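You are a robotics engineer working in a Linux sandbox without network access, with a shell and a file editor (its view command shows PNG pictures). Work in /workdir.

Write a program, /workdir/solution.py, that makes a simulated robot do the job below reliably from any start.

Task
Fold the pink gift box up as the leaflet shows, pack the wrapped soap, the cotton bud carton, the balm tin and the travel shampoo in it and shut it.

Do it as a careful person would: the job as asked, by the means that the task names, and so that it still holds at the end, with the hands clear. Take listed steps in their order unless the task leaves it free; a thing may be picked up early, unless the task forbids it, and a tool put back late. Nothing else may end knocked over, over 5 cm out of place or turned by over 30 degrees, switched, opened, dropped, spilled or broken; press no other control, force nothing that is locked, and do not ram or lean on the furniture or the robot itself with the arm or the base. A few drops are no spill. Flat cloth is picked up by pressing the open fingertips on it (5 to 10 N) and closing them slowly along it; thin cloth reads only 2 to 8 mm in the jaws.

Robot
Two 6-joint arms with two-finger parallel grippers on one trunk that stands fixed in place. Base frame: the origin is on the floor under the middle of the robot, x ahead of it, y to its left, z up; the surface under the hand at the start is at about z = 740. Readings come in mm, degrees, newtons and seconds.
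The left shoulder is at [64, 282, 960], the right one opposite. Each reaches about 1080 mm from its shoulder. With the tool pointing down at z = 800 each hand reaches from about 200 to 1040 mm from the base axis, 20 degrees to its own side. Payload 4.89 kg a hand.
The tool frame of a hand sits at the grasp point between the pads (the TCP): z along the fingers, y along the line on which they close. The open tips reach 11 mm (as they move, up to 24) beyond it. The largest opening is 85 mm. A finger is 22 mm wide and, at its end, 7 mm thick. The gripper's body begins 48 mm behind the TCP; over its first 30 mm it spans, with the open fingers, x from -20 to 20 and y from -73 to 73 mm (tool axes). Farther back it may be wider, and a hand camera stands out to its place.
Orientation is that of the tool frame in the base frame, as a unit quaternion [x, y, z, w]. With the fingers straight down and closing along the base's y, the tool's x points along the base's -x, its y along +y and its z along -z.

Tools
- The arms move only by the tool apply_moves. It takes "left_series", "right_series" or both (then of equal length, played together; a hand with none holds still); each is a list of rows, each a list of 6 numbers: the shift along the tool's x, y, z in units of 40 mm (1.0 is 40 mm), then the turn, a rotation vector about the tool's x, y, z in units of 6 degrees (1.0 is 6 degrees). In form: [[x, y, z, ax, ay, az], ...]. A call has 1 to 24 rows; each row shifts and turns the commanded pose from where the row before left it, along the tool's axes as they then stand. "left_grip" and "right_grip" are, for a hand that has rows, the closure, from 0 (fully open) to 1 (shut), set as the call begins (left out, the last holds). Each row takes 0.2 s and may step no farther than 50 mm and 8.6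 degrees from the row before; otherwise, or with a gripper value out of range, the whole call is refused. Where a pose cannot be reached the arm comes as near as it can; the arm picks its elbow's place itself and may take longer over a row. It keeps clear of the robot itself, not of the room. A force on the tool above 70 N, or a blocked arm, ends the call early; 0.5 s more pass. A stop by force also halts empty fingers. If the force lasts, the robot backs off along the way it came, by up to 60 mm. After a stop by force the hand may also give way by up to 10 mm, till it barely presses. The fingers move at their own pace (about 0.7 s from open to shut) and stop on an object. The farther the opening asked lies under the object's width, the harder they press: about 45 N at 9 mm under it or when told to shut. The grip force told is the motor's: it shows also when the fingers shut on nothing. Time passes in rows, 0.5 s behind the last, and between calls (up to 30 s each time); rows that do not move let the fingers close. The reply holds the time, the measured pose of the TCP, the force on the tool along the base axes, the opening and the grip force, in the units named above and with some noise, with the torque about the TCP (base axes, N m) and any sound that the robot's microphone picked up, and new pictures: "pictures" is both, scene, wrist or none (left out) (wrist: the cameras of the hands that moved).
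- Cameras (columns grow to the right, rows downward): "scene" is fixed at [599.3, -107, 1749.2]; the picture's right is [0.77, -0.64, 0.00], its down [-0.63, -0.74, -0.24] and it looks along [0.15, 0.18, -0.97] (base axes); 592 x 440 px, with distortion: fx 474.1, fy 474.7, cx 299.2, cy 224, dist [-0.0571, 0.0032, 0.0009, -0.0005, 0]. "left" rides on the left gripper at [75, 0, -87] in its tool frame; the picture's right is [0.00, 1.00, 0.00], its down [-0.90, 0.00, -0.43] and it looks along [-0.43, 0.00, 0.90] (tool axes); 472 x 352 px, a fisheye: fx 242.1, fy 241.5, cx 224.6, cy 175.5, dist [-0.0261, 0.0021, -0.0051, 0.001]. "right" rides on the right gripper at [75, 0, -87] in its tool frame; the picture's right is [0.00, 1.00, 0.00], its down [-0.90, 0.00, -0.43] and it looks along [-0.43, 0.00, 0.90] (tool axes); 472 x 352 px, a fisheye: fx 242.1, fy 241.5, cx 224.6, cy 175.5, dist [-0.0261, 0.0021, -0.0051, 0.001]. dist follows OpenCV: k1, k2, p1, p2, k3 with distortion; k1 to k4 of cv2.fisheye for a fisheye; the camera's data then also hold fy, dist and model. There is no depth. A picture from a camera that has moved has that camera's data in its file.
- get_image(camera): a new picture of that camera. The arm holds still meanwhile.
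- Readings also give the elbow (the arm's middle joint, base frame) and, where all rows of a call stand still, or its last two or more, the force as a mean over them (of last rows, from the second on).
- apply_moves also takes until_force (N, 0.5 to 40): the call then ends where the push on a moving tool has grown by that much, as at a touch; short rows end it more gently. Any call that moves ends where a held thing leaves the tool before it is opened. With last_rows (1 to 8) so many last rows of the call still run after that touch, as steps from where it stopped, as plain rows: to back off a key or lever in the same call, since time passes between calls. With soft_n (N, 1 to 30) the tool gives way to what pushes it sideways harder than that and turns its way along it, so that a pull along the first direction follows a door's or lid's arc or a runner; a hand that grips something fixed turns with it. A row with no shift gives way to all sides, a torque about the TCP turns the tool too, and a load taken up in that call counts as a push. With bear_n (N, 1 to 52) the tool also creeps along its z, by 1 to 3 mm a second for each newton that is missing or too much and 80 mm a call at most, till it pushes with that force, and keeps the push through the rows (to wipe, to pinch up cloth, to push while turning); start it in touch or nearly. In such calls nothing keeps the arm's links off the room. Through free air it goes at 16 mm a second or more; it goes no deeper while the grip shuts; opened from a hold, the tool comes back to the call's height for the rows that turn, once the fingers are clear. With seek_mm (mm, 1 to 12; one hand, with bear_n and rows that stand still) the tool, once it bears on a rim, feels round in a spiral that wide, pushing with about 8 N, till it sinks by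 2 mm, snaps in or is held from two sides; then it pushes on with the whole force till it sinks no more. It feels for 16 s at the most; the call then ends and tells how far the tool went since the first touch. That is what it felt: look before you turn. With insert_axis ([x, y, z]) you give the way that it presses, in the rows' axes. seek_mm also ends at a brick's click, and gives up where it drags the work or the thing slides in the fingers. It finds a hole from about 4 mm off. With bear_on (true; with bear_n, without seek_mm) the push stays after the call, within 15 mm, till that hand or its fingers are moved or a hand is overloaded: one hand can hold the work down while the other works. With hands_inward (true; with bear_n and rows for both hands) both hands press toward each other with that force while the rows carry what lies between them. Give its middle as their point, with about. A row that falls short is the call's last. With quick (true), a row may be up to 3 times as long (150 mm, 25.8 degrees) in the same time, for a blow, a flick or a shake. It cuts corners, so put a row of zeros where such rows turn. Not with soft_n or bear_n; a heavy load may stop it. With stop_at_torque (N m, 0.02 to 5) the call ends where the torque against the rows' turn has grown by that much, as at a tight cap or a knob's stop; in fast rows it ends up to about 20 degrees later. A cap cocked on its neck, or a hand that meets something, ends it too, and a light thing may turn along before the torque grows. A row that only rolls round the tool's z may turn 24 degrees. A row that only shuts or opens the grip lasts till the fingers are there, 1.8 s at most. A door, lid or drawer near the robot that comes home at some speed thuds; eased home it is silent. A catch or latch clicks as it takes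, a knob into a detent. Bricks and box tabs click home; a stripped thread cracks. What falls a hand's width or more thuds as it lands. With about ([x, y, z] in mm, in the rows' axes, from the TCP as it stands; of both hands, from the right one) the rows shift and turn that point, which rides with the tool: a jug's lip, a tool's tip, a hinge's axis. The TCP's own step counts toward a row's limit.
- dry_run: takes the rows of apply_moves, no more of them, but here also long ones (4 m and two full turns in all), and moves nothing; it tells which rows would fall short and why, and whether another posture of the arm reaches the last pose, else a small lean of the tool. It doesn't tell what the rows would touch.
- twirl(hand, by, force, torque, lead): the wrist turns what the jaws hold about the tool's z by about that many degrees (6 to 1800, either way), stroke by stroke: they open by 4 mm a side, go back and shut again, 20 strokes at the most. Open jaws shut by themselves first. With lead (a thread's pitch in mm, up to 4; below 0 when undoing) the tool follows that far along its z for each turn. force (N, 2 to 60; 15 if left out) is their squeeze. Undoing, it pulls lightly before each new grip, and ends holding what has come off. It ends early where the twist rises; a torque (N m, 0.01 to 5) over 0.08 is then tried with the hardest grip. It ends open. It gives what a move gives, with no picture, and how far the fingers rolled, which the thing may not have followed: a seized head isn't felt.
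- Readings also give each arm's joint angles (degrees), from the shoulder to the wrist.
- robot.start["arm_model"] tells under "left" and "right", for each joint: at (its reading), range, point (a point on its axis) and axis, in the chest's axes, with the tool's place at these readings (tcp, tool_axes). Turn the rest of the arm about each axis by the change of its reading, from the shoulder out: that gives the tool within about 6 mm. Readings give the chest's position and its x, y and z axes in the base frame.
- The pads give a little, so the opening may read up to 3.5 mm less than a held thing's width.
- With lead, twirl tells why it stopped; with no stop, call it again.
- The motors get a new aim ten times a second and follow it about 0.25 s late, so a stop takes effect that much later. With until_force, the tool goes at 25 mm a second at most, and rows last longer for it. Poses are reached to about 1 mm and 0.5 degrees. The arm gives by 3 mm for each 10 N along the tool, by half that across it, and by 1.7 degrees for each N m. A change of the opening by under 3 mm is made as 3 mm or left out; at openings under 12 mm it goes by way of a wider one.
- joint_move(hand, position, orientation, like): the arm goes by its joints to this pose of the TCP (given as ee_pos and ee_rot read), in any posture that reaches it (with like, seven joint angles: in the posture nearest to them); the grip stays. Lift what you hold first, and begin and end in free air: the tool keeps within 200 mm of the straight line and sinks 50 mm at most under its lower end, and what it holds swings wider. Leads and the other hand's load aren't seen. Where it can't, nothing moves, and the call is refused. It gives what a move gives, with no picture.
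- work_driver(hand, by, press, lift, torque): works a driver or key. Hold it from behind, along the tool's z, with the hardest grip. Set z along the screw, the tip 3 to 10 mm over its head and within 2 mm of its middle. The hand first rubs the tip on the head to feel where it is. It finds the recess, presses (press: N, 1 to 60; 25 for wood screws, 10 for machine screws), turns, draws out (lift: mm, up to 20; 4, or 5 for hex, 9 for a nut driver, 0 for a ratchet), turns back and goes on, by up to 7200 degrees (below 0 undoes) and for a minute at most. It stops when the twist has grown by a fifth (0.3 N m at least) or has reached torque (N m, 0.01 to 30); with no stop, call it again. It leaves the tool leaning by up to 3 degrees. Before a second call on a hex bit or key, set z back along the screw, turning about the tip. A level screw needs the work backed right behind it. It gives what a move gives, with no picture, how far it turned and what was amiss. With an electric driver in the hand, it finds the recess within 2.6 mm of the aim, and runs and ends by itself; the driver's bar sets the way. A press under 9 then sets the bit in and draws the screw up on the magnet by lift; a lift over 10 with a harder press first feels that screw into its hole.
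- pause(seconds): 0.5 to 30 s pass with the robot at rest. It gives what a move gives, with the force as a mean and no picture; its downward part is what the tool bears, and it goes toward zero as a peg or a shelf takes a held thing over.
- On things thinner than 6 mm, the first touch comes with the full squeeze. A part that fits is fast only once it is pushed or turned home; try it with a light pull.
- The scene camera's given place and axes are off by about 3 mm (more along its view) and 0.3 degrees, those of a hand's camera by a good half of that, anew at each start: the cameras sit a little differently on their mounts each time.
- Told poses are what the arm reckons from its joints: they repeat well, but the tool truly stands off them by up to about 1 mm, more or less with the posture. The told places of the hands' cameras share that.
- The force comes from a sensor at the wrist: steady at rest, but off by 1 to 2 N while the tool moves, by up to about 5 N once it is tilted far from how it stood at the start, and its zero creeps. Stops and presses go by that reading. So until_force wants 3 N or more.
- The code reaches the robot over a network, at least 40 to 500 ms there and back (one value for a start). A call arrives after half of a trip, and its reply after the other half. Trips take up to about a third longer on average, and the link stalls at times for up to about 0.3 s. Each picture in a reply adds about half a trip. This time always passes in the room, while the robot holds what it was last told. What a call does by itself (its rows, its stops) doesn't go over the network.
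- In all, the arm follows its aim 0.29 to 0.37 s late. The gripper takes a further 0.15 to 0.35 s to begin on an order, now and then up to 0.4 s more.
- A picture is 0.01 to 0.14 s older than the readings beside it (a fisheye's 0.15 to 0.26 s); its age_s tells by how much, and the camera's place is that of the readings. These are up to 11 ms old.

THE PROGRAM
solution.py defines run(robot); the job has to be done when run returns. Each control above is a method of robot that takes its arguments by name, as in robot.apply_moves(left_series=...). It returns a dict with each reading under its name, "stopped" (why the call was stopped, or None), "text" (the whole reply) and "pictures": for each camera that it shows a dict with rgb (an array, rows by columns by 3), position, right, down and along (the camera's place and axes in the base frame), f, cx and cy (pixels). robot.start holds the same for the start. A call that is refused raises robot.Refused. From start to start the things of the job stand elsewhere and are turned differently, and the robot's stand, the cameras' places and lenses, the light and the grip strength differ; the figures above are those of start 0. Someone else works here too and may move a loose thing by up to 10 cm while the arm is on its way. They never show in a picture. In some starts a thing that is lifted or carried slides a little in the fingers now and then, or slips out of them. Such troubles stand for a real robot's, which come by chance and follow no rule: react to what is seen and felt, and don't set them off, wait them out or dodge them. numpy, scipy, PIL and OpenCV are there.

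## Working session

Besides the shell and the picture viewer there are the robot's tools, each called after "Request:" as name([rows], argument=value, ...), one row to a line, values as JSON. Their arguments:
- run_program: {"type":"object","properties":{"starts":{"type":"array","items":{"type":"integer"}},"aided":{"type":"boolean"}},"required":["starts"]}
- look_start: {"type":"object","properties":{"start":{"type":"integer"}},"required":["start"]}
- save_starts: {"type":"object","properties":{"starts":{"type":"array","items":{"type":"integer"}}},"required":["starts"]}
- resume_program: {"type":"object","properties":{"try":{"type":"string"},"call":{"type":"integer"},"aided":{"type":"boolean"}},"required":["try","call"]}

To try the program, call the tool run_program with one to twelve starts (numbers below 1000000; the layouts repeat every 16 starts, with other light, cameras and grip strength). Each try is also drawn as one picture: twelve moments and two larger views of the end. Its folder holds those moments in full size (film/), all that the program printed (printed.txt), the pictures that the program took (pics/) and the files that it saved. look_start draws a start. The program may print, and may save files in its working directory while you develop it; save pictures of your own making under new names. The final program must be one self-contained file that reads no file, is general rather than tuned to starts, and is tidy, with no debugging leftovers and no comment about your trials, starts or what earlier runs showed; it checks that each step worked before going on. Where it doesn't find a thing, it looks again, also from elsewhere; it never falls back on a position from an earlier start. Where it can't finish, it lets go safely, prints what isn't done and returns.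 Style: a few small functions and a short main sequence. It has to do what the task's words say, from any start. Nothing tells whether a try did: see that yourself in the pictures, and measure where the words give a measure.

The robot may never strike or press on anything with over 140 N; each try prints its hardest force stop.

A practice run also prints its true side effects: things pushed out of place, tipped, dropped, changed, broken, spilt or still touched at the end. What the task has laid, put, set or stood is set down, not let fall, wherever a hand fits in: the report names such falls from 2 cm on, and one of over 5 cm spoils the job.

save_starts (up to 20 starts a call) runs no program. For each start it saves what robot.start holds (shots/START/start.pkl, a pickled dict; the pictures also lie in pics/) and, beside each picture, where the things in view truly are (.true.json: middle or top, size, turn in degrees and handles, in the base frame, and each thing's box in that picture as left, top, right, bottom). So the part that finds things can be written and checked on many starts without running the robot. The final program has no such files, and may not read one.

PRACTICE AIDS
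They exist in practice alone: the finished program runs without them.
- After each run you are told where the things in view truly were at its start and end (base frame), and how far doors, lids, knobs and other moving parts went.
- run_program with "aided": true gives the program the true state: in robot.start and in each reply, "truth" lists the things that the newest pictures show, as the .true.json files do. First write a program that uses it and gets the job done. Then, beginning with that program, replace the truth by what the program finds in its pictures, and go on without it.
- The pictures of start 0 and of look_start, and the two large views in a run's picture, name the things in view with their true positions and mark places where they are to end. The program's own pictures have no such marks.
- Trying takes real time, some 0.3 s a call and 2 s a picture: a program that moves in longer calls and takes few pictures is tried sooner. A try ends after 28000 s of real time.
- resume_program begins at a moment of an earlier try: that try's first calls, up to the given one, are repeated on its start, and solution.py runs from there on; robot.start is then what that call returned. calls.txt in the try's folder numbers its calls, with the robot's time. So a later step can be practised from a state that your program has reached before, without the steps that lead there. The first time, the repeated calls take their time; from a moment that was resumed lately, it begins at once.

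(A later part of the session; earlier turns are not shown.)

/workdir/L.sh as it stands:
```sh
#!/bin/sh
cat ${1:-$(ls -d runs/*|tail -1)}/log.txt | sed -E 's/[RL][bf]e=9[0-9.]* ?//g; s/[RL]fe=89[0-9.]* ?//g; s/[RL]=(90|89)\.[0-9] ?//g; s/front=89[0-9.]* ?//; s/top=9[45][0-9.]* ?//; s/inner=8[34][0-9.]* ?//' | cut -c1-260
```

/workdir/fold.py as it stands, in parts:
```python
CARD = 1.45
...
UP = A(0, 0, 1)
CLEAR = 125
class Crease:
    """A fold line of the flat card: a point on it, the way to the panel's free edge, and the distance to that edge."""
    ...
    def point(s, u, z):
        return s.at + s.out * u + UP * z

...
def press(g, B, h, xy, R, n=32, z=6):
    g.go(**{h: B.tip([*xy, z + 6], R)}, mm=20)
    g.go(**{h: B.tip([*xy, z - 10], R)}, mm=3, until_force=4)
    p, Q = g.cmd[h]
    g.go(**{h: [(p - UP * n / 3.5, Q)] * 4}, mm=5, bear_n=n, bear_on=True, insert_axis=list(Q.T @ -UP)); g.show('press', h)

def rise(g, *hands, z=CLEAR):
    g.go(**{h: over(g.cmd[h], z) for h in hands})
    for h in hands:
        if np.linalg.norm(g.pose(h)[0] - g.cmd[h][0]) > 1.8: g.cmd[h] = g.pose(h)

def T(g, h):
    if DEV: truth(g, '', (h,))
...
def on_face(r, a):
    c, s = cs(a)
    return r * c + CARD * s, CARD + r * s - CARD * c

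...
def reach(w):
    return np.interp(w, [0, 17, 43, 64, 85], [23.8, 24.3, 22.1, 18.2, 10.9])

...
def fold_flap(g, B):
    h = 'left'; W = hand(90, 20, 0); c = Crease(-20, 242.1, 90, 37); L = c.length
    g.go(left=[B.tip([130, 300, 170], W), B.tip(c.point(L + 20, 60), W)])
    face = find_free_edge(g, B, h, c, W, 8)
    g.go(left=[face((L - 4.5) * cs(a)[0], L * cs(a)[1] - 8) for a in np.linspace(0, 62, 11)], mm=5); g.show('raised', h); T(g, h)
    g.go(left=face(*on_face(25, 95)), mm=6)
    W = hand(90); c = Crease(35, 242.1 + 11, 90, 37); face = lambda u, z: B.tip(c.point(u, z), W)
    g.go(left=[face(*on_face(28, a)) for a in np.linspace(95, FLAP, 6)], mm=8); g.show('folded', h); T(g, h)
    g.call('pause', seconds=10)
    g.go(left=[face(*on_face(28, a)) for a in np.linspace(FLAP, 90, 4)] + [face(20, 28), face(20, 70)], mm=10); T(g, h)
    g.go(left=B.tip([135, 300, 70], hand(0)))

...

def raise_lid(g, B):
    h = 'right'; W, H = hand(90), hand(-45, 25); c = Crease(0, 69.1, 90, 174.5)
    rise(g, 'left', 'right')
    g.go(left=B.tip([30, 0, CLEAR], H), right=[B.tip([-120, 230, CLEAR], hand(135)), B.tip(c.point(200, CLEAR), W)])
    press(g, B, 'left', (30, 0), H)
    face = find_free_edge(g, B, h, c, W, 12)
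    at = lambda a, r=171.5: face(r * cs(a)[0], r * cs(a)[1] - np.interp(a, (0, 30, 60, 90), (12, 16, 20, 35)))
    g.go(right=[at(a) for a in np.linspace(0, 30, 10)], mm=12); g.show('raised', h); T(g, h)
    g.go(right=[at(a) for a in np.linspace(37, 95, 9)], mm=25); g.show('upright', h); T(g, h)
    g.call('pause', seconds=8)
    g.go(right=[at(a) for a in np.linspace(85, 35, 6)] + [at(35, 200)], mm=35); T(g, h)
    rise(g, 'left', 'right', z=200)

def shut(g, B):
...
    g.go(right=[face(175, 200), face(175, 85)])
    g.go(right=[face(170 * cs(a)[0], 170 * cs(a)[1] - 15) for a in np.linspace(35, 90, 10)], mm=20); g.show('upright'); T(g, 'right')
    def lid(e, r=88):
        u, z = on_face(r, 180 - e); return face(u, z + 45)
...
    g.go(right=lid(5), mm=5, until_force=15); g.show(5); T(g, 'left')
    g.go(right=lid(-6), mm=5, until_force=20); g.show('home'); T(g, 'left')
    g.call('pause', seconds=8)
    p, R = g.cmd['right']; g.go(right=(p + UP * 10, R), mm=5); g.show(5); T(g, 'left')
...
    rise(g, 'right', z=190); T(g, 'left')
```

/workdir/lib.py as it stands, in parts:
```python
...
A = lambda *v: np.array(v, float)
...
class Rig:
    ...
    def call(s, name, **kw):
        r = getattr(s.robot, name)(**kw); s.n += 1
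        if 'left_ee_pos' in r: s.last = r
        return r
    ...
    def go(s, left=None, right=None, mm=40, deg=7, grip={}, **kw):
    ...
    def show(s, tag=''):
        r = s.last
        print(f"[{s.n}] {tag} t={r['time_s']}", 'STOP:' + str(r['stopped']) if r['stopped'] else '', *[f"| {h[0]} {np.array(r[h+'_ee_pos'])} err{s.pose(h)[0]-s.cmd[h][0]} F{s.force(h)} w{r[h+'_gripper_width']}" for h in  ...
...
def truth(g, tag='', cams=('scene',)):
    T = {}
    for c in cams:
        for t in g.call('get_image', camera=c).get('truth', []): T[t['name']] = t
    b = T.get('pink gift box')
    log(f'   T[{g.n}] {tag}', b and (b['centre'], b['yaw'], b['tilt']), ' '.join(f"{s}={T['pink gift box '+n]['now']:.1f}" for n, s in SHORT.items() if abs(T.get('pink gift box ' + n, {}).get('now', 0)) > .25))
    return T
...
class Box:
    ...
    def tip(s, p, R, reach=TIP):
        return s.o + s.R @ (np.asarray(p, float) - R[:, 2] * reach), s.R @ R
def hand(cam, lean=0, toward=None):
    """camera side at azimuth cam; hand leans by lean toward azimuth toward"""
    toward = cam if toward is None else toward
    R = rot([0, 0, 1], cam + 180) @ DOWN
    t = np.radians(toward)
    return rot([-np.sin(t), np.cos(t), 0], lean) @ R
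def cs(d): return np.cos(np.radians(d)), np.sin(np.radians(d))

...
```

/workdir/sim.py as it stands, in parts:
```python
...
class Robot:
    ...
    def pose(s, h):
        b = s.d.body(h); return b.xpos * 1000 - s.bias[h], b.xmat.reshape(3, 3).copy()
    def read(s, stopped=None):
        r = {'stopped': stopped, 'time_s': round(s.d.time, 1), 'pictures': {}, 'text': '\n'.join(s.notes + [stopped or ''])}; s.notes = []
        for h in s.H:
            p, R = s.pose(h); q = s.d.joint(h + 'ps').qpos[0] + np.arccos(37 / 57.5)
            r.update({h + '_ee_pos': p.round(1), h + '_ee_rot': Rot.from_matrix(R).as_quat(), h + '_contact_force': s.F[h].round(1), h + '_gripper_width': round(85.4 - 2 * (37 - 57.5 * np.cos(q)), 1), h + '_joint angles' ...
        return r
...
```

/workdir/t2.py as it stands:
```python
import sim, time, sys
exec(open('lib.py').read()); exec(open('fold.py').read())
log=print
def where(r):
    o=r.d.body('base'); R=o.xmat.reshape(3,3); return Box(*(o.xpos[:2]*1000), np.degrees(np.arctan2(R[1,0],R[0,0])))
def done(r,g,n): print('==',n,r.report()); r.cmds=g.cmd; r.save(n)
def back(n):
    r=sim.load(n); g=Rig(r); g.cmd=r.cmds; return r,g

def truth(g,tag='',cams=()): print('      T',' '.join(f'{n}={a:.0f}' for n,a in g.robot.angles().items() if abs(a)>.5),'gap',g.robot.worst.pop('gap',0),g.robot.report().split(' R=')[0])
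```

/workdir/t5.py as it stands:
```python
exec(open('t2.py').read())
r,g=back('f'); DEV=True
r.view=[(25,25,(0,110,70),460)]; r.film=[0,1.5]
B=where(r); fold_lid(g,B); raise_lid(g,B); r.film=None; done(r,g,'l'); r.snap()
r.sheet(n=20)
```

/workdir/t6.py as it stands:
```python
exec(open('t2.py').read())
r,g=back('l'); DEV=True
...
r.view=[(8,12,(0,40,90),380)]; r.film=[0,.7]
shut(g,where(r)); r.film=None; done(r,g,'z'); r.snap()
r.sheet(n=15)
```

```bash
cd /workdir
python - <<'E'
s=open('fold.py').read()
a=s.index("def shut")
s=s[:a]+'''def shut(g, B):
    H, W = hand(-90, 29, -32), hand(90, 20, 180); X = -5
    def flush(y, z): return B.tip([25, y - 10.6, z + 2.3], H)
    g.go(left=flush(-64, 150), right=B.tip([X, 250, 200], W), grip={'left': 1, 'right': 1})
    press(g, B, 'left', (25, -74.6), H, 20, 50); T(g, 'left')
    back = Crease(X, 69.1 + 11, 90, 173); face = lambda u, z: B.tip(back.point(u, z + 2.7), W)
    g.go(right=[face(175, 200), face(175, 85)])
    g.go(right=[face(170 * cs(a)[0], 170 * cs(a)[1] - 15) for a in np.linspace(35, 90, 10)], mm=20); g.show('upright'); T(g, 'right')
    def lid(e, r=88):
        u, z = on_face(r, 180 - e); return face(u, z + 45)
    g.go(right=[lid(e, r) for e, r in zip(np.linspace(90, 40, 8), np.linspace(108, 92, 8))], mm=14); g.show(40); T(g, 'right')
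    g.go(right=[lid(30, 90), lid(20)], mm=8, until_force=12); g.show(20); T(g, 'right')
    g.call('pause', seconds=6)
    p, R = g.cmd['left']; g.go(left=[(p + UP * 6, R), flush(-64, 54)], mm=4); g.cmd['left'] = g.pose('left'); T(g, 'right')
    g.go(left=[flush(-64, 53), flush(-55, 53)], mm=8); g.show('tuck'); T(g, 'right')
    g.go(left=[flush(-55, 53), flush(-58, 53)], right=[lid(16), lid(11)], mm=4, until_force=15); g.show(11); T(g, 'right')
    g.go(left=[flush(-90, 58), flush(-100, 110)])
    g.go(right=lid(5), mm=5, until_force=15); g.show(5); T(g, 'left')
    g.go(right=lid(-6), mm=5, until_force=20); g.show('home'); T(g, 'left')
    g.call('pause', seconds=8)
    p, R = g.cmd['right']; g.go(right=(p + UP * 10, R), mm=5); g.show(5); T(g, 'left')
    p, R = g.cmd['right']; g.go(right=(p + UP * 15, R), mm=5); g.show(5); T(g, 'left')
    rise(g, 'right', z=190); T(g, 'left')
'''
open('fold.py','w').write(s)
E
sed -i "s/r.m.body('base').mass\[:\]+=.11/r.m.body('base').mass[:]+=float(sys.argv[1]); r.m.geom_friction[r.m.geom_priority==0,0]=.3/" t6.py
python t6.py 0 2>&1 | cut -c1-260| sed 's/R=9.*inner=8[0-9]//'; grep -n "" runs/017_start1/calls.txt | sed -n '228,240p'
```

```text
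[4] press | l e[0.5 0.8 5.2] F[-0.4 -0.7 19.8] 
      T  back=49 Rw=93 Lw=92 flap=93 gap 164 t=264 box [618.1  -0.2 742.1] yaw 90.0 tilt 0
[6] upright | l e[1.1 1.3 5.2] F[ 1.8  1.  19.3] | r e[ 0.3  0.1 -0.2] F[-0.8  0.4  0.3] 
      T  back=86 lid=4 Rw=93 Lw=92 flap=93 gap 109 t=267 box [618.    0.4 743.2] yaw 90.1 tilt 1
[7] 40 | l e[0.1 1.4 5.3] F[-1.9  1.6 19.5] | r e[ 0.3 -0.1  0.5] F[-0.7  0.4  2.4] 
      T  back=90 lid=49 Rw=93 Lw=92 flap=93 gap 81 t=269 box [617.9   0.6 741.7] yaw 90.0 tilt 0
[8] 20 | l e[0.1 1.5 5.2] F[-1.7  1.9 19.9] | r e[ 0.4 -0.1  0.3] F[0.3 0.5 2.1] 
      T  back=90 lid=69 Rw=93 Lw=92 flap=93 gap 63 t=272 box [617.9   0.8 741.6] yaw 90.0 tilt 0
      T  back=90 lid=69 Rw=93 Lw=92 flap=93 gap 61 t=275 box [618.    0.8 741.5] yaw 90.0 tilt 0
[11] tuck | l e[ 0.3 -0.1 -0.2] F[ 1.  -0.1 -0.8] | r e[ 0.1 -0.2  0.7] F[-1.2  0.1  2.8] 
      T  back=90 lid=68 Rw=93 Lw=92 flap=106 gap 52 t=276 box [617.8   0.7 741.6] yaw 90.2 tilt 0
[12] 11 | l e[ 0.2 -0.1 -0. ] F[ 0.7 -0.  -0.1] | r e[ 0.2 -0.2  0.3] F[-0.7 -0.1  1.5] 
      T  back=90 lid=78 Rw=93 Lw=92 flap=96 gap 49 t=277 box [617.3   0.4 741.6] yaw 91.2 tilt 0
[14] 5 | l e[ 0.1 -0.  -0. ] F[0. 0. 0.] | r e[ 0.4 -0.1  0.1] F[-0.2 -0.   1.2] 
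      T  back=90 lid=84 Rw=93 Lw=92 flap=95 gap 75 t=279 box [617.4   0.4 741.6] yaw 91.2 tilt 0
[15] home | l e[ 0.1 -0.  -0. ] F[0. 0. 0.] | r e[ 0.5 -0.4  4.1] F[ 0.4  0.9 12.3] 
      T  back=90 lid=93 Rw=93 Lw=92 flap=95 gap 83 t=281 box [617.1   0.4 741.6] yaw 91.2 tilt 0
[17] 5 | l e[ 0.1 -0.  -0. ] F[0. 0. 0.] | r e[ 0.3 -0.2  0.1] F[-0.1 -0.2  1.3] 
      T  back=90 lid=89 Rw=93 Lw=92 flap=95 gap 83 t=283 box [617.3   0.3 741.6] yaw 91.2 tilt 0
[18] 5 | l e[ 0.1 -0.  -0. ] F[0. 0. 0.] | r e[ 0.4 -0.1  0.1] F[0.  0.  1.2] 
      T  back=87 lid=82 Rw=93 Lw=92 flap=95 gap 80 t=284 box [621.3   0.4 741.6] yaw 91.5 tilt 0
      T  back=53 lid=56 Rw=93 Lw=92 flap=94 gap 79 t=285 box [723.    7.8 741.6] yaw 104.2 tilt 0
== z t=285 box [723.    7.8 741.6] yaw 104.2 tilt 0 /85 back=53/91 lid=56/93 Rw=93/157 Lw=92/157 flap=94/160
       {}
228:228 423.7 s apply_moves
229:229 423.8 s get_image
230:230 432.4 s pause
231:231 434.7 s apply_moves
232:232 434.7 s get_image
233:233 437.6 s apply_moves
234:234 437.7 s get_image
235:235 437.8 s get_image
236:236 437.9 s get_image
237:237 440.2 s apply_moves
238:238 442.0 s apply_moves
239:239 443.8 s apply_moves
240:240 445.6 s apply_moves
```

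```bash
cd /workdir && cat > e.py <<'E'
def seen(g, cams=('scene',)):
    b = truth(g, 'box', cams).get('pink gift box'); return Box(*b['centre'][:2], b['yaw'])
def run(robot):
    global DEV
    g = Rig(robot); B = Box(671, 4, 91); ALL = ('scene', 'left', 'right')
    DEV = True
    shut(g, B); seen(g, ALL)
E
cat lib.py fold.py e.py > solution.py
```

```text
(no output)
```

Request:
resume_program(try="017_start1", call=233, aided=true)

```text
start 1: the program ran to its end; ended at 484 s after 34 calls; force stops 0; side effects: none; picture: runs/018_start1/film.png
truly, at the start (base frame, mm): pink gift box middle [762.0, 54.0, 741.0], turned 109.0 degrees; wrapped soap middle [646.0, 351.0, 749.0], turned -95.0 degrees; pink gift box inside top [760.0, 53.0, 743.0], turned 109.0 degrees; cotton bud carton middle [816.0, 398.0, 749.0], turned -90.0 degrees; balm tin middle [781.0, -297.0, 749.0], turned 160.0 degrees; travel shampoo middle [872.0, -137.0, 749.0], turned -43.0 degrees; pink gift box left lid wing middle [620.0, -93.0, 741.0], turned to 0.0 degrees (shut 90.0, open 0.0); pink gift box lid flap middle [515.0, -29.0, 741.0], turned to 0.0 degrees (shut 90.0, open 0.0); pink gift box lid middle [593.0, -3.0, 741.0], turned to 0.0 degrees (shut 90.0, open 0.0); pink gift box left back ear middle [709.0, -74.0, 741.0], turned to 0.0 degrees (shut 90.0, open 0.0); pink gift box right side middle [728.0, 153.0, 741.0], turned to 0.0 degrees (shut 90.0, open 0.0); pink gift box right back ear middle [642.0, 123.0, 741.0], turned to 0.0 degrees (shut 90.0, open 0.0); pink gift box back wall middle [675.0, 25.0, 741.0], turned to -0.0 degrees (shut 90.0, open 0.0); pink gift box right front ear middle [818.0, 183.0, 741.0], turned to -0.0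 degrees (shut 90.0, open 0.0); pink gift box right lid wing middle [560.0, 85.0, 741.0], turned to 0.0 degrees (shut 90.0, open 0.0); pink gift box left side middle [795.0, -45.0, 741.0], turned to 0.0 degrees (shut 90.0, open 0.0)
truly, at the end (base frame, mm): pink gift box middle [678.0, 4.0, 741.0], turned 93.0 degrees; wrapped soap middle [646.0, 351.0, 749.0], turned -95.0 degrees; pink gift box inside top [677.0, 4.0, 743.0], turned 93.0 degrees; cotton bud carton middle [816.0, 398.0, 749.0], turned -90.0 degrees; balm tin middle [781.0, -297.0, 749.0], turned 160.0 degrees; travel shampoo middle [872.0, -137.0, 749.0], turned -43.0 degrees; pink gift box lid flap middle [636.0, 2.0, 893.0], turned to 94.1 degrees (shut 90.0, open 0.0); pink gift box wall top middle [744.0, 7.0, 786.0], turned to 94.8 degrees (shut 90.0, open 0.0); pink gift box front wall middle [748.0, 7.0, 764.0], turned to 89.4 degrees (shut 90.0, open 0.0); pink gift box inner wall middle [741.0, 7.0, 764.0], turned to 84.3 degrees (shut 90.0, open 0.0); pink gift box lid middle [600.0, 0.0, 838.0], turned to 55.2 degrees (shut 90.0, open 0.0); pink gift box left lid wing middle [621.0, -75.0, 836.0], turned to 93.0 degrees (shut 90.0, open 0.0); pink gift box right lid wing middle [613.0, 77.0, 836.0], turned to 92.9 degrees (shut 90.0, open 0.0); pink gift box right side middle [674.0, 85.0, 764.0], turned to 90.0 degrees (shut 90.0, open 0.0); pink gift box left side middle [682.0, -78.0, 764.0], turned to 90.0 degrees (shut 90.0, open 0.0); pink gift box left back ear middle [616.0, -55.0, 764.0], turned to 90.1 degrees (shut 90.0, open 0.0)
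truly, parts that move: pink gift box left lid wing turns from 90 (shut) to 0 (open) degrees: 0 at the start, 0 to 93.1 on the way, 93 at the end; pink gift box lid flap turns from 90 (shut) to 0 (open) degrees: 0 at the start, 0 to 105.8 on the way, 94.1 at the end; pink gift box lid turns from 90 (shut) to 0 (open) degrees: 0 at the start, -0.2 to 92.3 on the way, 55.2 at the end; pink gift box left back ear turns from 90 (shut) to 0 (open) degrees: 0 at the start, 0 to 95.6 on the way, 90.1 at the end; pink gift box right side turns from 90 (shut) to 0 (open) degrees: 0 at the start, 0 to 90 on the way, 90 at the end; pink gift box right back ear turns from 90 (shut) to 0 (open) degrees: 0 at the start, 0 to 94.5 on the way, 94.5 at the end; pink gift box back wall turns from 90 (shut) to 0 (open) degrees: -0 at the start, -0 to 90.8 on the way, 86.9 at the end; pink gift box right front ear turns from 90 (shut) to 0 (open) degrees: -0 at the start, -0 to -0 on the way, -0 at the end
```

```bash
cd /workdir && ./L.sh
```

```text
[4] press | l e[2.  0.1 4.3] F[ 0.4 -1.3 20.2]
   T[5]  ([671.0, 4.0, 745.0], 91.0, 3) lid=0.6 back=45.4 flap=94.4 
[7] upright | l e[2.3 0.2 4.3] F[ 2.3 -1.2 19.6] | r e[-0.8 -0.3  0.8] F[-1.1 -1.1  1.4]
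   T[8]  ([671.0, 4.0, 745.0], 91.0, 3) Rw=92.9 Lw=93.1 lid=5.0 back=84.1 flap=94.4 
[9] 40 | l e[1.4 0.3 4.4] F[-0.8 -0.8 20.1] | r e[-0.7 -0.4  1.3] F[-1.4 -1.8  2.8]
   T[10]  ([671.0, 5.0, 743.0], 91.0, 1) Rw=92.9 Lw=93.1 lid=47.8 back=90.7 flap=94.4 
[11] 20 | l e[1.5 0.3 4.4] F[-0.9 -0.6 20.4] | r e[-0.1 -0.1  1.1] F[-0.7 -1.1  2.6]
   T[12]  ([671.0, 5.0, 743.0], 91.0, 1) Rw=92.9 Lw=93.1 lid=68.5 back=90.7 flap=94.2 
   T[15]  ([672.0, 5.0, 741.0], 91.0, 0) Rw=92.9 Lw=93.1 lid=68.9 back=90.7 flap=94.2 
[16] tuck | l e[ 0.9 -0.   0.4] F[ 2.4 -0.5 -1.2] | r e[ 0.2 -0.1  0.1] F[-1.3 -1.5  2.9]
   T[17]  ([672.0, 4.0, 741.0], 91.0, 0) Rw=92.9 Lw=93.1 lid=68.8 back=90.7 flap=105.8 
[18] 11 | l e[ 0.6  0.  -0.4] F[ 2.  -0.1 -1.8] | r e[ 0.4 -0.6  0.5] F[-1.  -1.3  3.3]
   T[19]  ([672.0, 4.0, 741.0], 92.0, 0) Rw=92.9 Lw=93.1 lid=77.5 back=90.7 flap=100.0 
[21] 5 | l e[ 1.   0.2 -0. ] F[ 1.8  0.4 -1.1] | r e[ 0.8 -0.5 -0.2] F[-1.4 -1.3  2.9]
   T[22]  ([672.0, 4.0, 741.0], 92.0, 0) Rw=92.9 Lw=93.1 lid=83.9 back=90.7 flap=95.0 
[23] home | l e[0.6 0.2 0.3] F[ 1.8  0.3 -1.1] | r e[ 0.8 -0.6  4.2] F[-3.2 -4.9 11.7]
   T[24]  ([672.0, 4.0, 741.0], 92.0, 0) Rw=92.9 Lw=93.1 lid=92.3 back=90.8 flap=94.1 
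[26] 5 | l e[0.7 0.1 0.2] F[ 1.8  0.3 -1.1] | r e[ 0.8 -0.3 -0.2] F[-1.3 -1.3  2.2]
   T[27]  ([672.0, 4.0, 741.0], 92.0, 0) Rw=92.9 Lw=93.1 lid=89.0 back=90.4 flap=94.1 
[28] 5 | l e[0.8 0.2 0.2] F[ 1.9  0.3 -1.4] | r e[ 0.8 -0.3 -0.6] F[-0.8 -1.4  1.8]
   T[29]  ([675.0, 4.0, 741.0], 92.0, 0) Rw=92.9 Lw=93.1 lid=82.8 back=86.9 flap=94.1 
   T[31]  ([678.0, 4.0, 741.0], 93.0, 0) Rw=92.9 Lw=93.0 lid=55.2 flap=94.1 
   T[34] box ([678.0, 4.0, 741.0], 93.0, 0) Rw=92.9 Lw=93.0 lid=55.2 flap=94.1 
```

```bash
cd /workdir
python - <<'E'
s=open('fold.py').read()
a=s.index("    g.go(left=face(*on_face(25, 95)), mm=6)"); b=s.index("    g.go(left=B.tip([135, 300, 70], hand(0)))")
s=s[:a]+'''    g.go(left=face(*on_face(25, 100)), mm=6); g.show('folded', h); T(g, h)
    g.go(left=[face(L + 5, 28), face(L + 5, 70)], mm=15); T(g, h)
'''+s[b:]
a=s.index("def raise_lid")
s=s[:a]+'''def flap_point(a, f, r=37):
    """A point of the flap, as seen from the back wall's crease, with the wall and the lid in line at angle a."""
    return 173 * A(*cs(a)) + r * A(*cs(a + f))

def raise_lid(g, B):
    h = 'right'; W, H = hand(90), hand(-45, 25); c = Crease(0, 69.1 + 11, 90, 173)
    face = lambda u, z: B.tip(c.point(u, z), W)
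    rise(g, 'left', 'right')
    g.go(left=B.tip([30, 0, CLEAR], H), right=[B.tip([-120, 230, CLEAR], hand(135)), face(215, CLEAR)])
    press(g, B, 'left', (30, 0), H)
    def at(a):
        u, z = flap_point(a, np.interp(a, (0, 40), (80, 55)))
        return face(max(u, 173 * cs(a)[0]), z - np.interp(a, (0, 30, 55, 90), (22, 25, 50, 60)))
    g.go(right=[face(215, 15)] + [at(a) for a in np.linspace(0, 30, 7)], mm=15); g.show('raised', h); T(g, h)
    g.go(right=[at(a) for a in np.linspace(37, 95, 9)], mm=25); g.show('upright', h); T(g, h)
    g.call('pause', seconds=8)
    g.go(right=[at(a) for a in np.linspace(85, 35, 6)] + [face(175, 110)], mm=35); T(g, h)
    rise(g, 'left', 'right', z=200)

def shut(g, B):
    H = hand(-90, 35, 0); X = 35; w = 78
    def tucker(y, z): return B.tip([X - 6.5, y - 11, z + 4.6], H)
    def finger(y, z, lean, side=-1):
        """The pushing hand with its front (or rear) fingertip's inner edge at this place."""
        c, s = cs(lean)
        return B.tip([X, y - side * c * w / 2, z + side * s * w / 2], hand(180, lean, 90), reach(w))
    def back(a): return finger(69.1 + 8 + 170 * cs(a)[0], 170 * cs(a)[1] - 15, 0)
    def lid(e, r, lean):
        u, z = on_face(r, 180 - e); return finger(69.1 + u + 8 * cs(lean)[0], 45 + z - 8 * cs(lean)[1], lean)
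    def cage(e, y=70, z=37):
        lean = e + np.degrees(np.arcsin((48 - z) * cs(e)[0] / w)); return finger(y, z, lean, 1)
    def flap(e, f, r=27):
        u, z = A(69.1, 46.45) + 128 * A(*cs(180 - e)) + on_face(r, 180 - e + f) - A(0, CARD); return tucker(u, z)
    g.go(left=B.tip([64, -66, 150], H), right=finger(255, 200, 0), grip={'left': 1, 'right': 1 - w / 85})
    press(g, B, 'left', (64, -66), H, 22, 52); T(g, 'left')
    g.go(right=[finger(255, 85, 0)] + [back(a) for a in np.linspace(35, 90, 10)], mm=25); g.show('upright'); T(g, 'right')
    g.go(right=[lid(*k) for k in np.linspace((90, 108, 0), (32, 90, 25), 9)], mm=14); g.show(32); T(g, 'right')
    g.go(right=[cage(30, 78), cage(30, 72)], mm=8); g.show(30); T(g, 'right')
    p, R = g.cmd['left']; g.go(left=[(p + UP * 12, R), B.tip([85, -110, 70], H)]); g.cmd['left'] = g.pose('left'); T(g, 'right')
    g.go(left=[B.tip([85, -110, 125], H), tucker(-72, 125)], right=cage(30)); T(g, 'right')
    way = [(30, 40), (29, 55), (27, 70), (24, 85), (21, 98), (19, 105), (16.5, 103), (14, 100)]
    for part in (way[:4], way[4:6], way[6:]):
        g.go(left=[flap(e, f, min(27, e + 6)) for e, f in part], right=[cage(e) for e, f in part], mm=6); g.show(part[-1]); T(g, 'right')
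    g.go(left=[tucker(-80, 62), tucker(-100, 110)], mm=15); T(g, 'left')
    g.go(right=cage(5), mm=5, until_force=15); g.show(5); T(g, 'left')
    g.go(right=cage(-6), mm=5, until_force=20); g.show('home'); T(g, 'left')
    g.call('pause', seconds=8)
    p, R = g.cmd['right']; g.go(right=(p + UP * 12 + B.R[:, 1] * 8, R), mm=3); g.show(5); T(g, 'left')
    rise(g, 'right', z=190); g.call('pause', seconds=5); T(g, 'left')
'''
open('fold.py','w').write(s)
E
sed -i 's/r.view=\[(8,12,(0,40,90),380)\]/r.view=[(176,10,(0,40,90),340)]/' t6.py
python t5.py 2>&1 | cut -c1-260 | sed 's/R=9.*inner=8[0-9]//' | tail -8; python t6.py .11 2>&1 | cut -c1-260| sed 's/R=9.*inner=8[0-9]//'
```

```text
[55] press | l e[0.1 0.1 8.9] F[-3.8 -3.8 31.8] 
[56] raised | r e[-0.3  0.2  0.2] F[-1.3  0.5  0.6] 
      T  back=28 lid=2 Rw=93 Lw=93 flap=60 gap 106 t=246 box [617.6  -0.2 741.6] yaw 90.0 tilt 0
[57] upright | r e[-0.   0.1 -0. ] F[0. 0. 0.] 
      T  back=19 Rw=93 Lw=92 flap=74 gap 38 t=248 box [617.7  -0.1 741.6] yaw 90.0 tilt 0
      T  back=19 Rw=93 Lw=92 flap=74 gap 46 t=251 box [617.8  -0.1 741.5] yaw 90.0 tilt 0
== l t=253 box [617.8  -0.1 741.5] yaw 90.0 tilt 0 /85 back=19/90 lid=-0/10 Rw=93/157 Lw=92/157 flap=74/125
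       {'x': 48, 'z': 118, 'q6': 68, 'gap': 140}
[4] press | l e[0.  0.8 5.7] F[ 0.6  1.1 22.1] 
      T  back=19 Rw=93 Lw=92 flap=74 gap 112 t=259 box [617.9   0.  741.6] yaw 90.1 tilt 0
[5] upright | l e[0.2 1.4 5.7] F[ 1.1  0.3 21.5] | r e[-0. -0. -0.] F[0. 0. 0.] w78.4 
      T  back=20 Rw=93 Lw=92 flap=76 gap 115 t=263 box [618.5   0.2 741.6] yaw 90.4 tilt 0
[6] 32 | l e[0.1 1.6 5.7] F[ 1.1  0.9 21.3] | r e[-0. -0.  0.] F[0. 0. 0.] w78.4 
      T  back=20 Rw=93 Lw=92 flap=76 gap 55 t=266 box [618.6   0.2 741.6] yaw 90.5 tilt 0
[7] 30 | l e[0.1 1.7 5.7] F[-0.4  1.  21.2] | r e[-0. -0. -0.] F[0. 0. 0.] w78.4 
      T  back=20 Rw=93 Lw=92 flap=76 gap 63 t=267 box [618.6   0.2 741.6] yaw 90.5 tilt 0
      T  back=20 Rw=93 Lw=92 flap=76 gap 77 t=268 box [618.6   0.2 741.6] yaw 90.5 tilt 0
      T  back=20 Rw=93 Lw=92 flap=76 gap 100 t=269 box [618.6   0.2 741.6] yaw 90.5 tilt 0
[10] (24, 85) | l e[ 0. -0.  0.] F[0. 0. 0.] | r e[-0. -0. -0.] F[0. 0. 0.] w78.4 
      T  back=20 Rw=93 Lw=92 flap=76 gap 67 t=272 box [618.6   0.2 741.6] yaw 90.5 tilt 0
[11] (19, 105) | l e[ 0.1 -0.   0. ] F[0. 0. 0.] | r e[-0.1 -0.  -0. ] F[0. 0. 0.] w78.4 
      T  back=20 Rw=93 Lw=92 flap=76 gap 49 t=273 box [618.6   0.2 741.6] yaw 90.5 tilt 0
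[12] (14, 100) | l e[ 0.1 -0.   0. ] F[0. 0. 0.] | r e[-0. -0.  0.] F[0. 0. 0.] w78.4 
      T  back=19 Rw=93 Lw=92 flap=76 gap 43 t=273 box [618.6   0.2 741.6] yaw 90.5 tilt 0
      T  back=19 Rw=93 Lw=92 flap=76 gap 54 t=275 box [618.6   0.2 741.6] yaw 90.5 tilt 0
[14] 5 | l e[-0.   0.1  0. ] F[0. 0. 0.] | r e[-0.1 -0.  -0. ] F[0. 0. 0.] w78.4 
      T  back=19 Rw=93 Lw=92 flap=76 gap 87 t=276 box [618.6   0.2 741.6] yaw 90.5 tilt 0
[15] home | l e[-0.   0.1  0. ] F[0. 0. 0.] | r e[-0. -0. -0.] F[0. 0. 0.] w78.4 
      T  back=19 Rw=93 Lw=92 flap=76 gap 77 t=277 box [618.6   0.2 741.6] yaw 90.5 tilt 0
[17] 5 | l e[-0.   0.1  0. ] F[0. 0. 0.] | r e[-0. -0. -0.] F[0. 0. 0.] w78.4 
      T  back=19 Rw=93 Lw=92 flap=76 gap 78 t=279 box [618.6   0.2 741.6] yaw 90.5 tilt 0
      T  back=19 Rw=93 Lw=92 flap=76 gap 58 t=282 box [618.6   0.2 741.6] yaw 90.5 tilt 0
== z t=282 box [618.6   0.2 741.6] yaw 90.5 tilt 0 /85 back=19/90 lid=-0/10 Rw=93/157 Lw=92/157 flap=76/129
       {}
```

View /workdir/v/a.png

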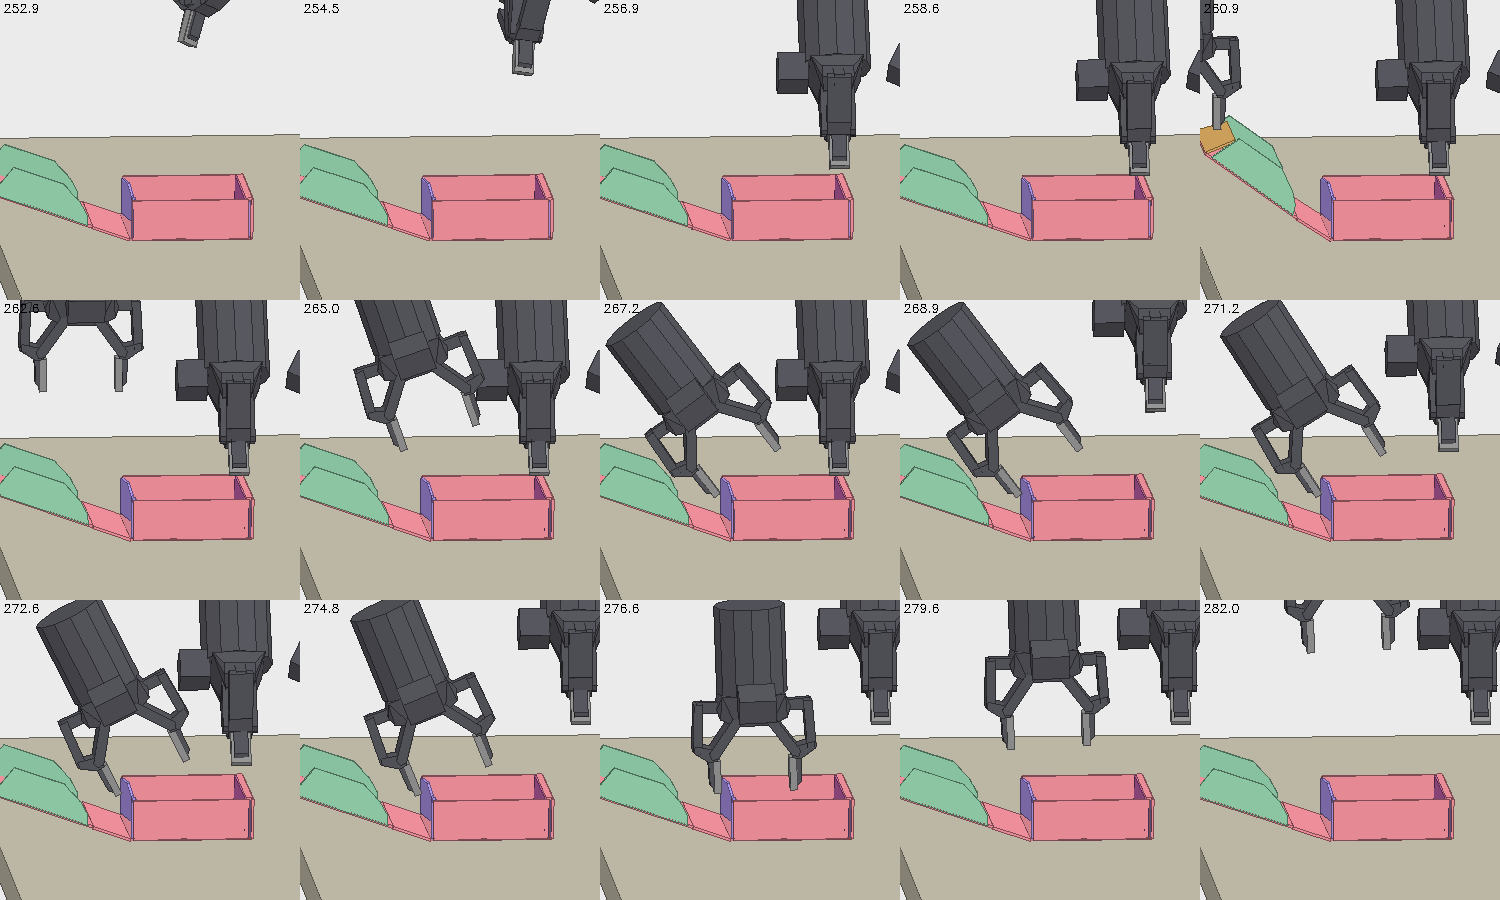

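```bash
cd /workdir && python - <<'E'
s=open('fold.py').read()
a=s.index("def flap_point"); b=s.index("def raise_lid"); s=s[:a]+s[b:]
a=s.index("    def at(a):\n        u, z = flap_point"); b=s.index("    g.go(right=[face(215, 15)]")
s=s[:a]+'''    def at(a):
        r = np.interp(a, (0, 15, 35), (182, 180, 172))
        return face(r * cs(a)[0], max(4, 172 * cs(a)[1] - np.interp(a, (0, 60, 90), (22, 25, 35))))
'''+s[b:]
open('fold.py','w').write(s)
E
python t5.py 2>&1 | cut -c1-260 | sed 's/R=9.*inner=8[0-9]//' | tail -7; python t6.py .11 2>&1 | cut -c1-260| sed 's/R=9.*inner=8[0-9]//'
```

```text
[56] raised | r e[-4.9 -0.5  2.9] F[-19.6  -2.    7.5] 
      T  back=18 lid=4 Rw=93 Lw=93 flap=71 gap 106 t=246 box [622.6   0.7 741.6] yaw 90.4 tilt 0
[57] upright | r e[-0.4  0.1  1.6] F[-1.5  0.1  4.3] 
      T  back=18 lid=92 Rw=93 Lw=93 flap=61 gap 36 t=248 box [625.3   1.1 741.6] yaw 90.5 tilt 0
      T  lid=52 Rw=93 Lw=93 flap=57 gap 45 t=251 box [625.1   1.1 741.6] yaw 90.5 tilt 0
== l t=253 box [625.1   1.1 741.6] yaw 90.5 tilt 0 /85 back=0/90 lid=52/92 Rw=93/157 Lw=93/157 flap=57/97
       {'x': 48, 'z': 119, 'q6': 68, 'gap': 140}
[4] press | l e[-0.1  0.8  5.9] F[ 0.6 -6.6 21.7] 
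      T  lid=52 Rw=93 Lw=93 flap=57 gap 113 t=259 box [625.2   1.2 741.6] yaw 90.6 tilt 0
[5] upright | l e[-0.1  1.1  5.9] F[ 0.4 -5.3 21.2] | r e[-0.2  0.  -0. ] F[-0.4 -0.3  0. ] w78.3 
      T  back=40 lid=66 Rw=93 Lw=93 flap=57 gap 116 t=263 box [625.    1.5 741.6] yaw 90.5 tilt 0
[6] 32 | l e[-0.2  1.4  5.9] F[-0.2  0.9 22. ] | r e[-0.1  0.1  0.5] F[0.1 0.4 1.9] w78.5 
      T  back=51 lid=100 Rw=105 Lw=105 flap=56 gap 55 t=266 box [624.7   2.  741.6] yaw 90.3 tilt 0
[7] 30 | l e[-0.1  1.7  6. ] F[-0.2  0.9 21.5] | r e[-2.8  0.1  5.1] F[-6.1  0.7 11.7] w78.9 
      T  back=44 lid=126 Rw=99 Lw=99 flap=56 gap 63 t=267 box [624.9   2.2 741.6] yaw 90.3 tilt 0
      T  back=33 lid=111 Rw=99 Lw=99 flap=56 gap 77 t=268 box [634.    1.1 741.6] yaw 89.6 tilt 0
      T  back=33 lid=111 Rw=99 Lw=99 flap=56 gap 99 t=269 box [635.7   1.  741.6] yaw 89.5 tilt 0
[10] (24, 85) | l e[-0. -0.  0.] F[0. 0. 0.] | r e[-3.   0.1  5.6] F[-0.   0.   1.6] w78.5 
      T  back=39 lid=111 Rw=101 Lw=101 flap=56 gap 66 t=272 box [635.7   1.  741.6] yaw 89.5 tilt 0
[11] (19, 105) | l e[ 0.3 -0.1 -0.1] F[ 0.9  0.1 -0.4] | r e[-3.3  0.1  5.6] F[-0.7 -0.   1.8] w78.5 
      T  back=41 lid=113 Rw=100 Lw=100 flap=56 gap 50 t=273 box [635.6   1.  741.6] yaw 89.6 tilt 0
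[12] (14, 100) | l e[ 0.1 -0.1 -0.1] F[ 0.6 -0.  -0.3] | r e[-3.1  0.1  5.6] F[-0.  -0.1  2. ] w78.5 
      T  back=41 lid=116 Rw=99 Lw=99 flap=56 gap 43 t=274 box [635.5   1.  741.6] yaw 89.6 tilt 0
      T  back=42 lid=116 Rw=99 Lw=99 flap=56 gap 55 t=275 box [635.5   1.1 741.6] yaw 89.6 tilt 0
[14] 5 | l e[-0. -0.  0.] F[0. 0. 0.] | r e[-3.1  0.1  5.2] F[ 0.1 -0.1  1. ] w78.4 
      T  back=45 lid=121 Rw=98 Lw=97 flap=56 gap 87 t=276 box [635.5   1.  741.6] yaw 89.6 tilt 0
[15] home | l e[-0. -0.  0.] F[0. 0. 0.] | r e[-3.2  0.1  5.3] F[ 0.4 -0.1  1.3] w78.5 
      T  back=50 lid=126 Rw=94 Lw=94 flap=56 gap 76 t=277 box [635.4   1.  741.6] yaw 89.6 tilt 0
[17] 5 | l e[-0. -0.  0.] F[0. 0. 0.] | r e[-3.   0.2  5.5] F[-0.1  0.   1.5] w78.4 
      T  back=50 lid=118 Rw=93 Lw=93 flap=56 gap 78 t=280 box [635.1   1.  741.6] yaw 89.7 tilt 0
      T  back=31 lid=76 Rw=93 Lw=93 flap=56 gap 57 t=282 box [635.1   1.  741.6] yaw 89.6 tilt 0
== z t=282 box [635.1   1.  741.6] yaw 89.6 tilt 0 /85 back=31/90 lid=76/126 Rw=93/157 Lw=93/157 flap=56/97
       {}
```

```bash
cd /workdir && python - <<'E'
s=open('fold.py').read()
s=s.replace("def raise_lid(g, B):",'''def behind_lid(a):
    """Where a fingertip pushes the lid up, as seen from the back wall's crease, with wall and lid in line at angle a."""
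    flap = 37 * A(*cs(a + np.interp(a, (0, 30), (70, 60)))) if a < 30 else A(0, 37)
    return 173 * A(*cs(a)) + flap - A(0, np.interp(a, (0, 30, 58, 85), (33, 30, 31, 55)))

def raise_lid(g, B):''')
a=s.index("    def at(a):\n        r = np.interp"); b=s.index("    g.go(right=[face(215, 15)]")
s=s[:a]+"    at = lambda a: face(*behind_lid(a))\n"+s[b:]
s=s.replace("[face(215, 15)]","[face(215, 4)]")
s=s.replace("def back(a): return finger(69.1 + 8 + 170 * cs(a)[0], 170 * cs(a)[1] - 15, 0)","def back(a): return finger(*(behind_lid(a) + A(69.1 + 8, 0)), np.interp(a, (45, 80), (0, 15)))")
s=s.replace("(90, 108, 0), (32, 90, 25)","(90, 108, 15), (32, 90, 25)").replace("[finger(255, 85, 0)]","[finger(245, 95, 0)]").replace("finger(255, 200, 0)","finger(245, 200, 0)")
open('fold.py','w').write(s)
E
python t5.py 2>&1 | cut -c1-260 | sed 's/R=9.*inner=8[0-9]//' | tail -7; python t6.py .11 2>&1 | cut -c1-260| sed 's/R=9.*inner=8[0-9]//'
```

```text
[56] raised | r e[-0.3  0.2  0.2] F[-1.2  0.5  0.6] 
      T  back=28 lid=2 Rw=93 Lw=93 flap=60 gap 106 t=246 box [617.6  -0.2 741.5] yaw 90.1 tilt 0
[57] upright | r e[-0.  -0.   1.9] F[ 0.1 -0.2  5. ] 
      T  back=42 lid=63 Rw=93 Lw=92 flap=75 gap 31 t=249 box [617.7  -0.1 741.6] yaw 90.0 tilt 0
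      T  back=32 lid=36 Rw=93 Lw=92 flap=64 gap 40 t=252 box [617.7  -0.  741.6] yaw 90.0 tilt 0
== l t=253 box [617.7  -0.  741.6] yaw 90.0 tilt 0 /85 back=32/90 lid=36/64 Rw=93/157 Lw=92/157 flap=64/109
       {'x': 48, 'z': 119, 'q6': 68, 'gap': 140}
[4] press | l e[0.  0.8 5.6] F[-0.7 -1.7 21.9] 
      T  back=31 lid=35 Rw=93 Lw=92 flap=64 gap 112 t=260 box [617.8   0.  741.6] yaw 90.1 tilt 0
[5] upright | l e[-0.1  1.1  5.7] F[-0.1 -0.9 21. ] | r e[-0.3  0.4  1.7] F[-0.2  2.3  5.2] w78.7 
      T  back=37 lid=62 Rw=93 Lw=92 flap=78 gap 117 t=263 box [617.6   0.3 741.6] yaw 90.0 tilt 0
[6] 32 | l e[ 0.   0.  -1.6] F[0. 0. 0.] | r e[-0.6  0.   1.3] F[-1.   0.   3.5] w78.8 
      T  back=11 lid=93 Rw=93 Lw=93 flap=82 gap 55 t=265 box [647.8  -0.4 741.6] yaw 90.0 tilt 0
[7] 30 | l e[ 0.   0.  -1.6] F[0. 0. 0.] | r e[-0.3  0.   1.3] F[ 0.2 -0.   5.3] w78.7 
      T  lid=92 Rw=93 Lw=93 flap=105 gap 63 t=266 box [659.4  -0.8 741.7] yaw 89.9 tilt 0
      T  lid=92 Rw=93 Lw=93 flap=104 gap 76 t=267 box [659.4  -0.8 741.6] yaw 89.9 tilt 0
      T  back=1 lid=91 Rw=93 Lw=93 flap=104 gap 100 t=268 box [660.7  -0.9 741.6] yaw 89.9 tilt 0
[10] (24, 85) | l e[-0. -0.  0.] F[0. 0. 0.] | r e[-0.5  0.   2.4] F[ 0.3 -0.   3.1] w78.6 
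      T  back=1 lid=94 Rw=93 Lw=93 flap=106 gap 67 t=271 box [660.7  -0.9 741.6] yaw 89.9 tilt 0
[11] (19, 105) | l e[-0.1 -0.   0. ] F[0. 0. 0.] | r e[-0.4 -0.1  2.6] F[ 0.3 -0.1  3.6] w78.6 
      T  lid=95 Rw=93 Lw=93 flap=106 gap 49 t=272 box [660.7  -0.9 741.6] yaw 89.9 tilt 0
[12] (14, 100) | l e[ 0.  -0.  -0.1] F[0. 0. 0.] | r e[-0.4 -0.1  2.9] F[ 0.6 -0.1  4.4] w78.6 
      T  lid=98 Rw=93 Lw=93 flap=107 gap 43 t=272 box [660.7  -0.9 741.6] yaw 89.9 tilt 0
      T  lid=97 Rw=93 Lw=93 flap=105 gap 54 t=274 box [660.7  -0.9 741.6] yaw 89.9 tilt 0
[14] 5 | l e[-0.   0.1  0. ] F[0. 0. 0.] | r e[-0.2  0.   7.6] F[ 2.2  0.5 12.7] w78.6 
      T  lid=101 Rw=93 Lw=93 flap=103 gap 86 t=275 box [660.7  -0.8 741.5] yaw 89.9 tilt 0
[15] home | l e[-0.   0.1  0. ] F[0. 0. 0.] | r e[ 0.6  0.1 11.4] F[ 4.1  0.8 22.3] w78.5 
      T  lid=105 Rw=96 Lw=95 flap=101 gap 77 t=276 box [660.6  -0.8 741.5] yaw 89.9 tilt 0
[17] 5 | l e[-0.   0.1  0. ] F[0. 0. 0.] | r e[-0.4  0.   4.4] F[0.  0.2 3.9] w78.5 
      T  lid=96 Rw=93 Lw=93 flap=90 gap 78 t=279 box [660.4  -0.6 741.5] yaw 89.9 tilt 0
      T  back=11 lid=61 Rw=93 Lw=93 flap=64 gap 58 t=281 box [660.4  -0.6 741.6] yaw 89.9 tilt 0
== z t=281 box [660.4  -0.6 741.6] yaw 89.9 tilt 0 /85 back=11/90 lid=61/106 Rw=93/157 Lw=93/157 flap=64/109
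       {}
```

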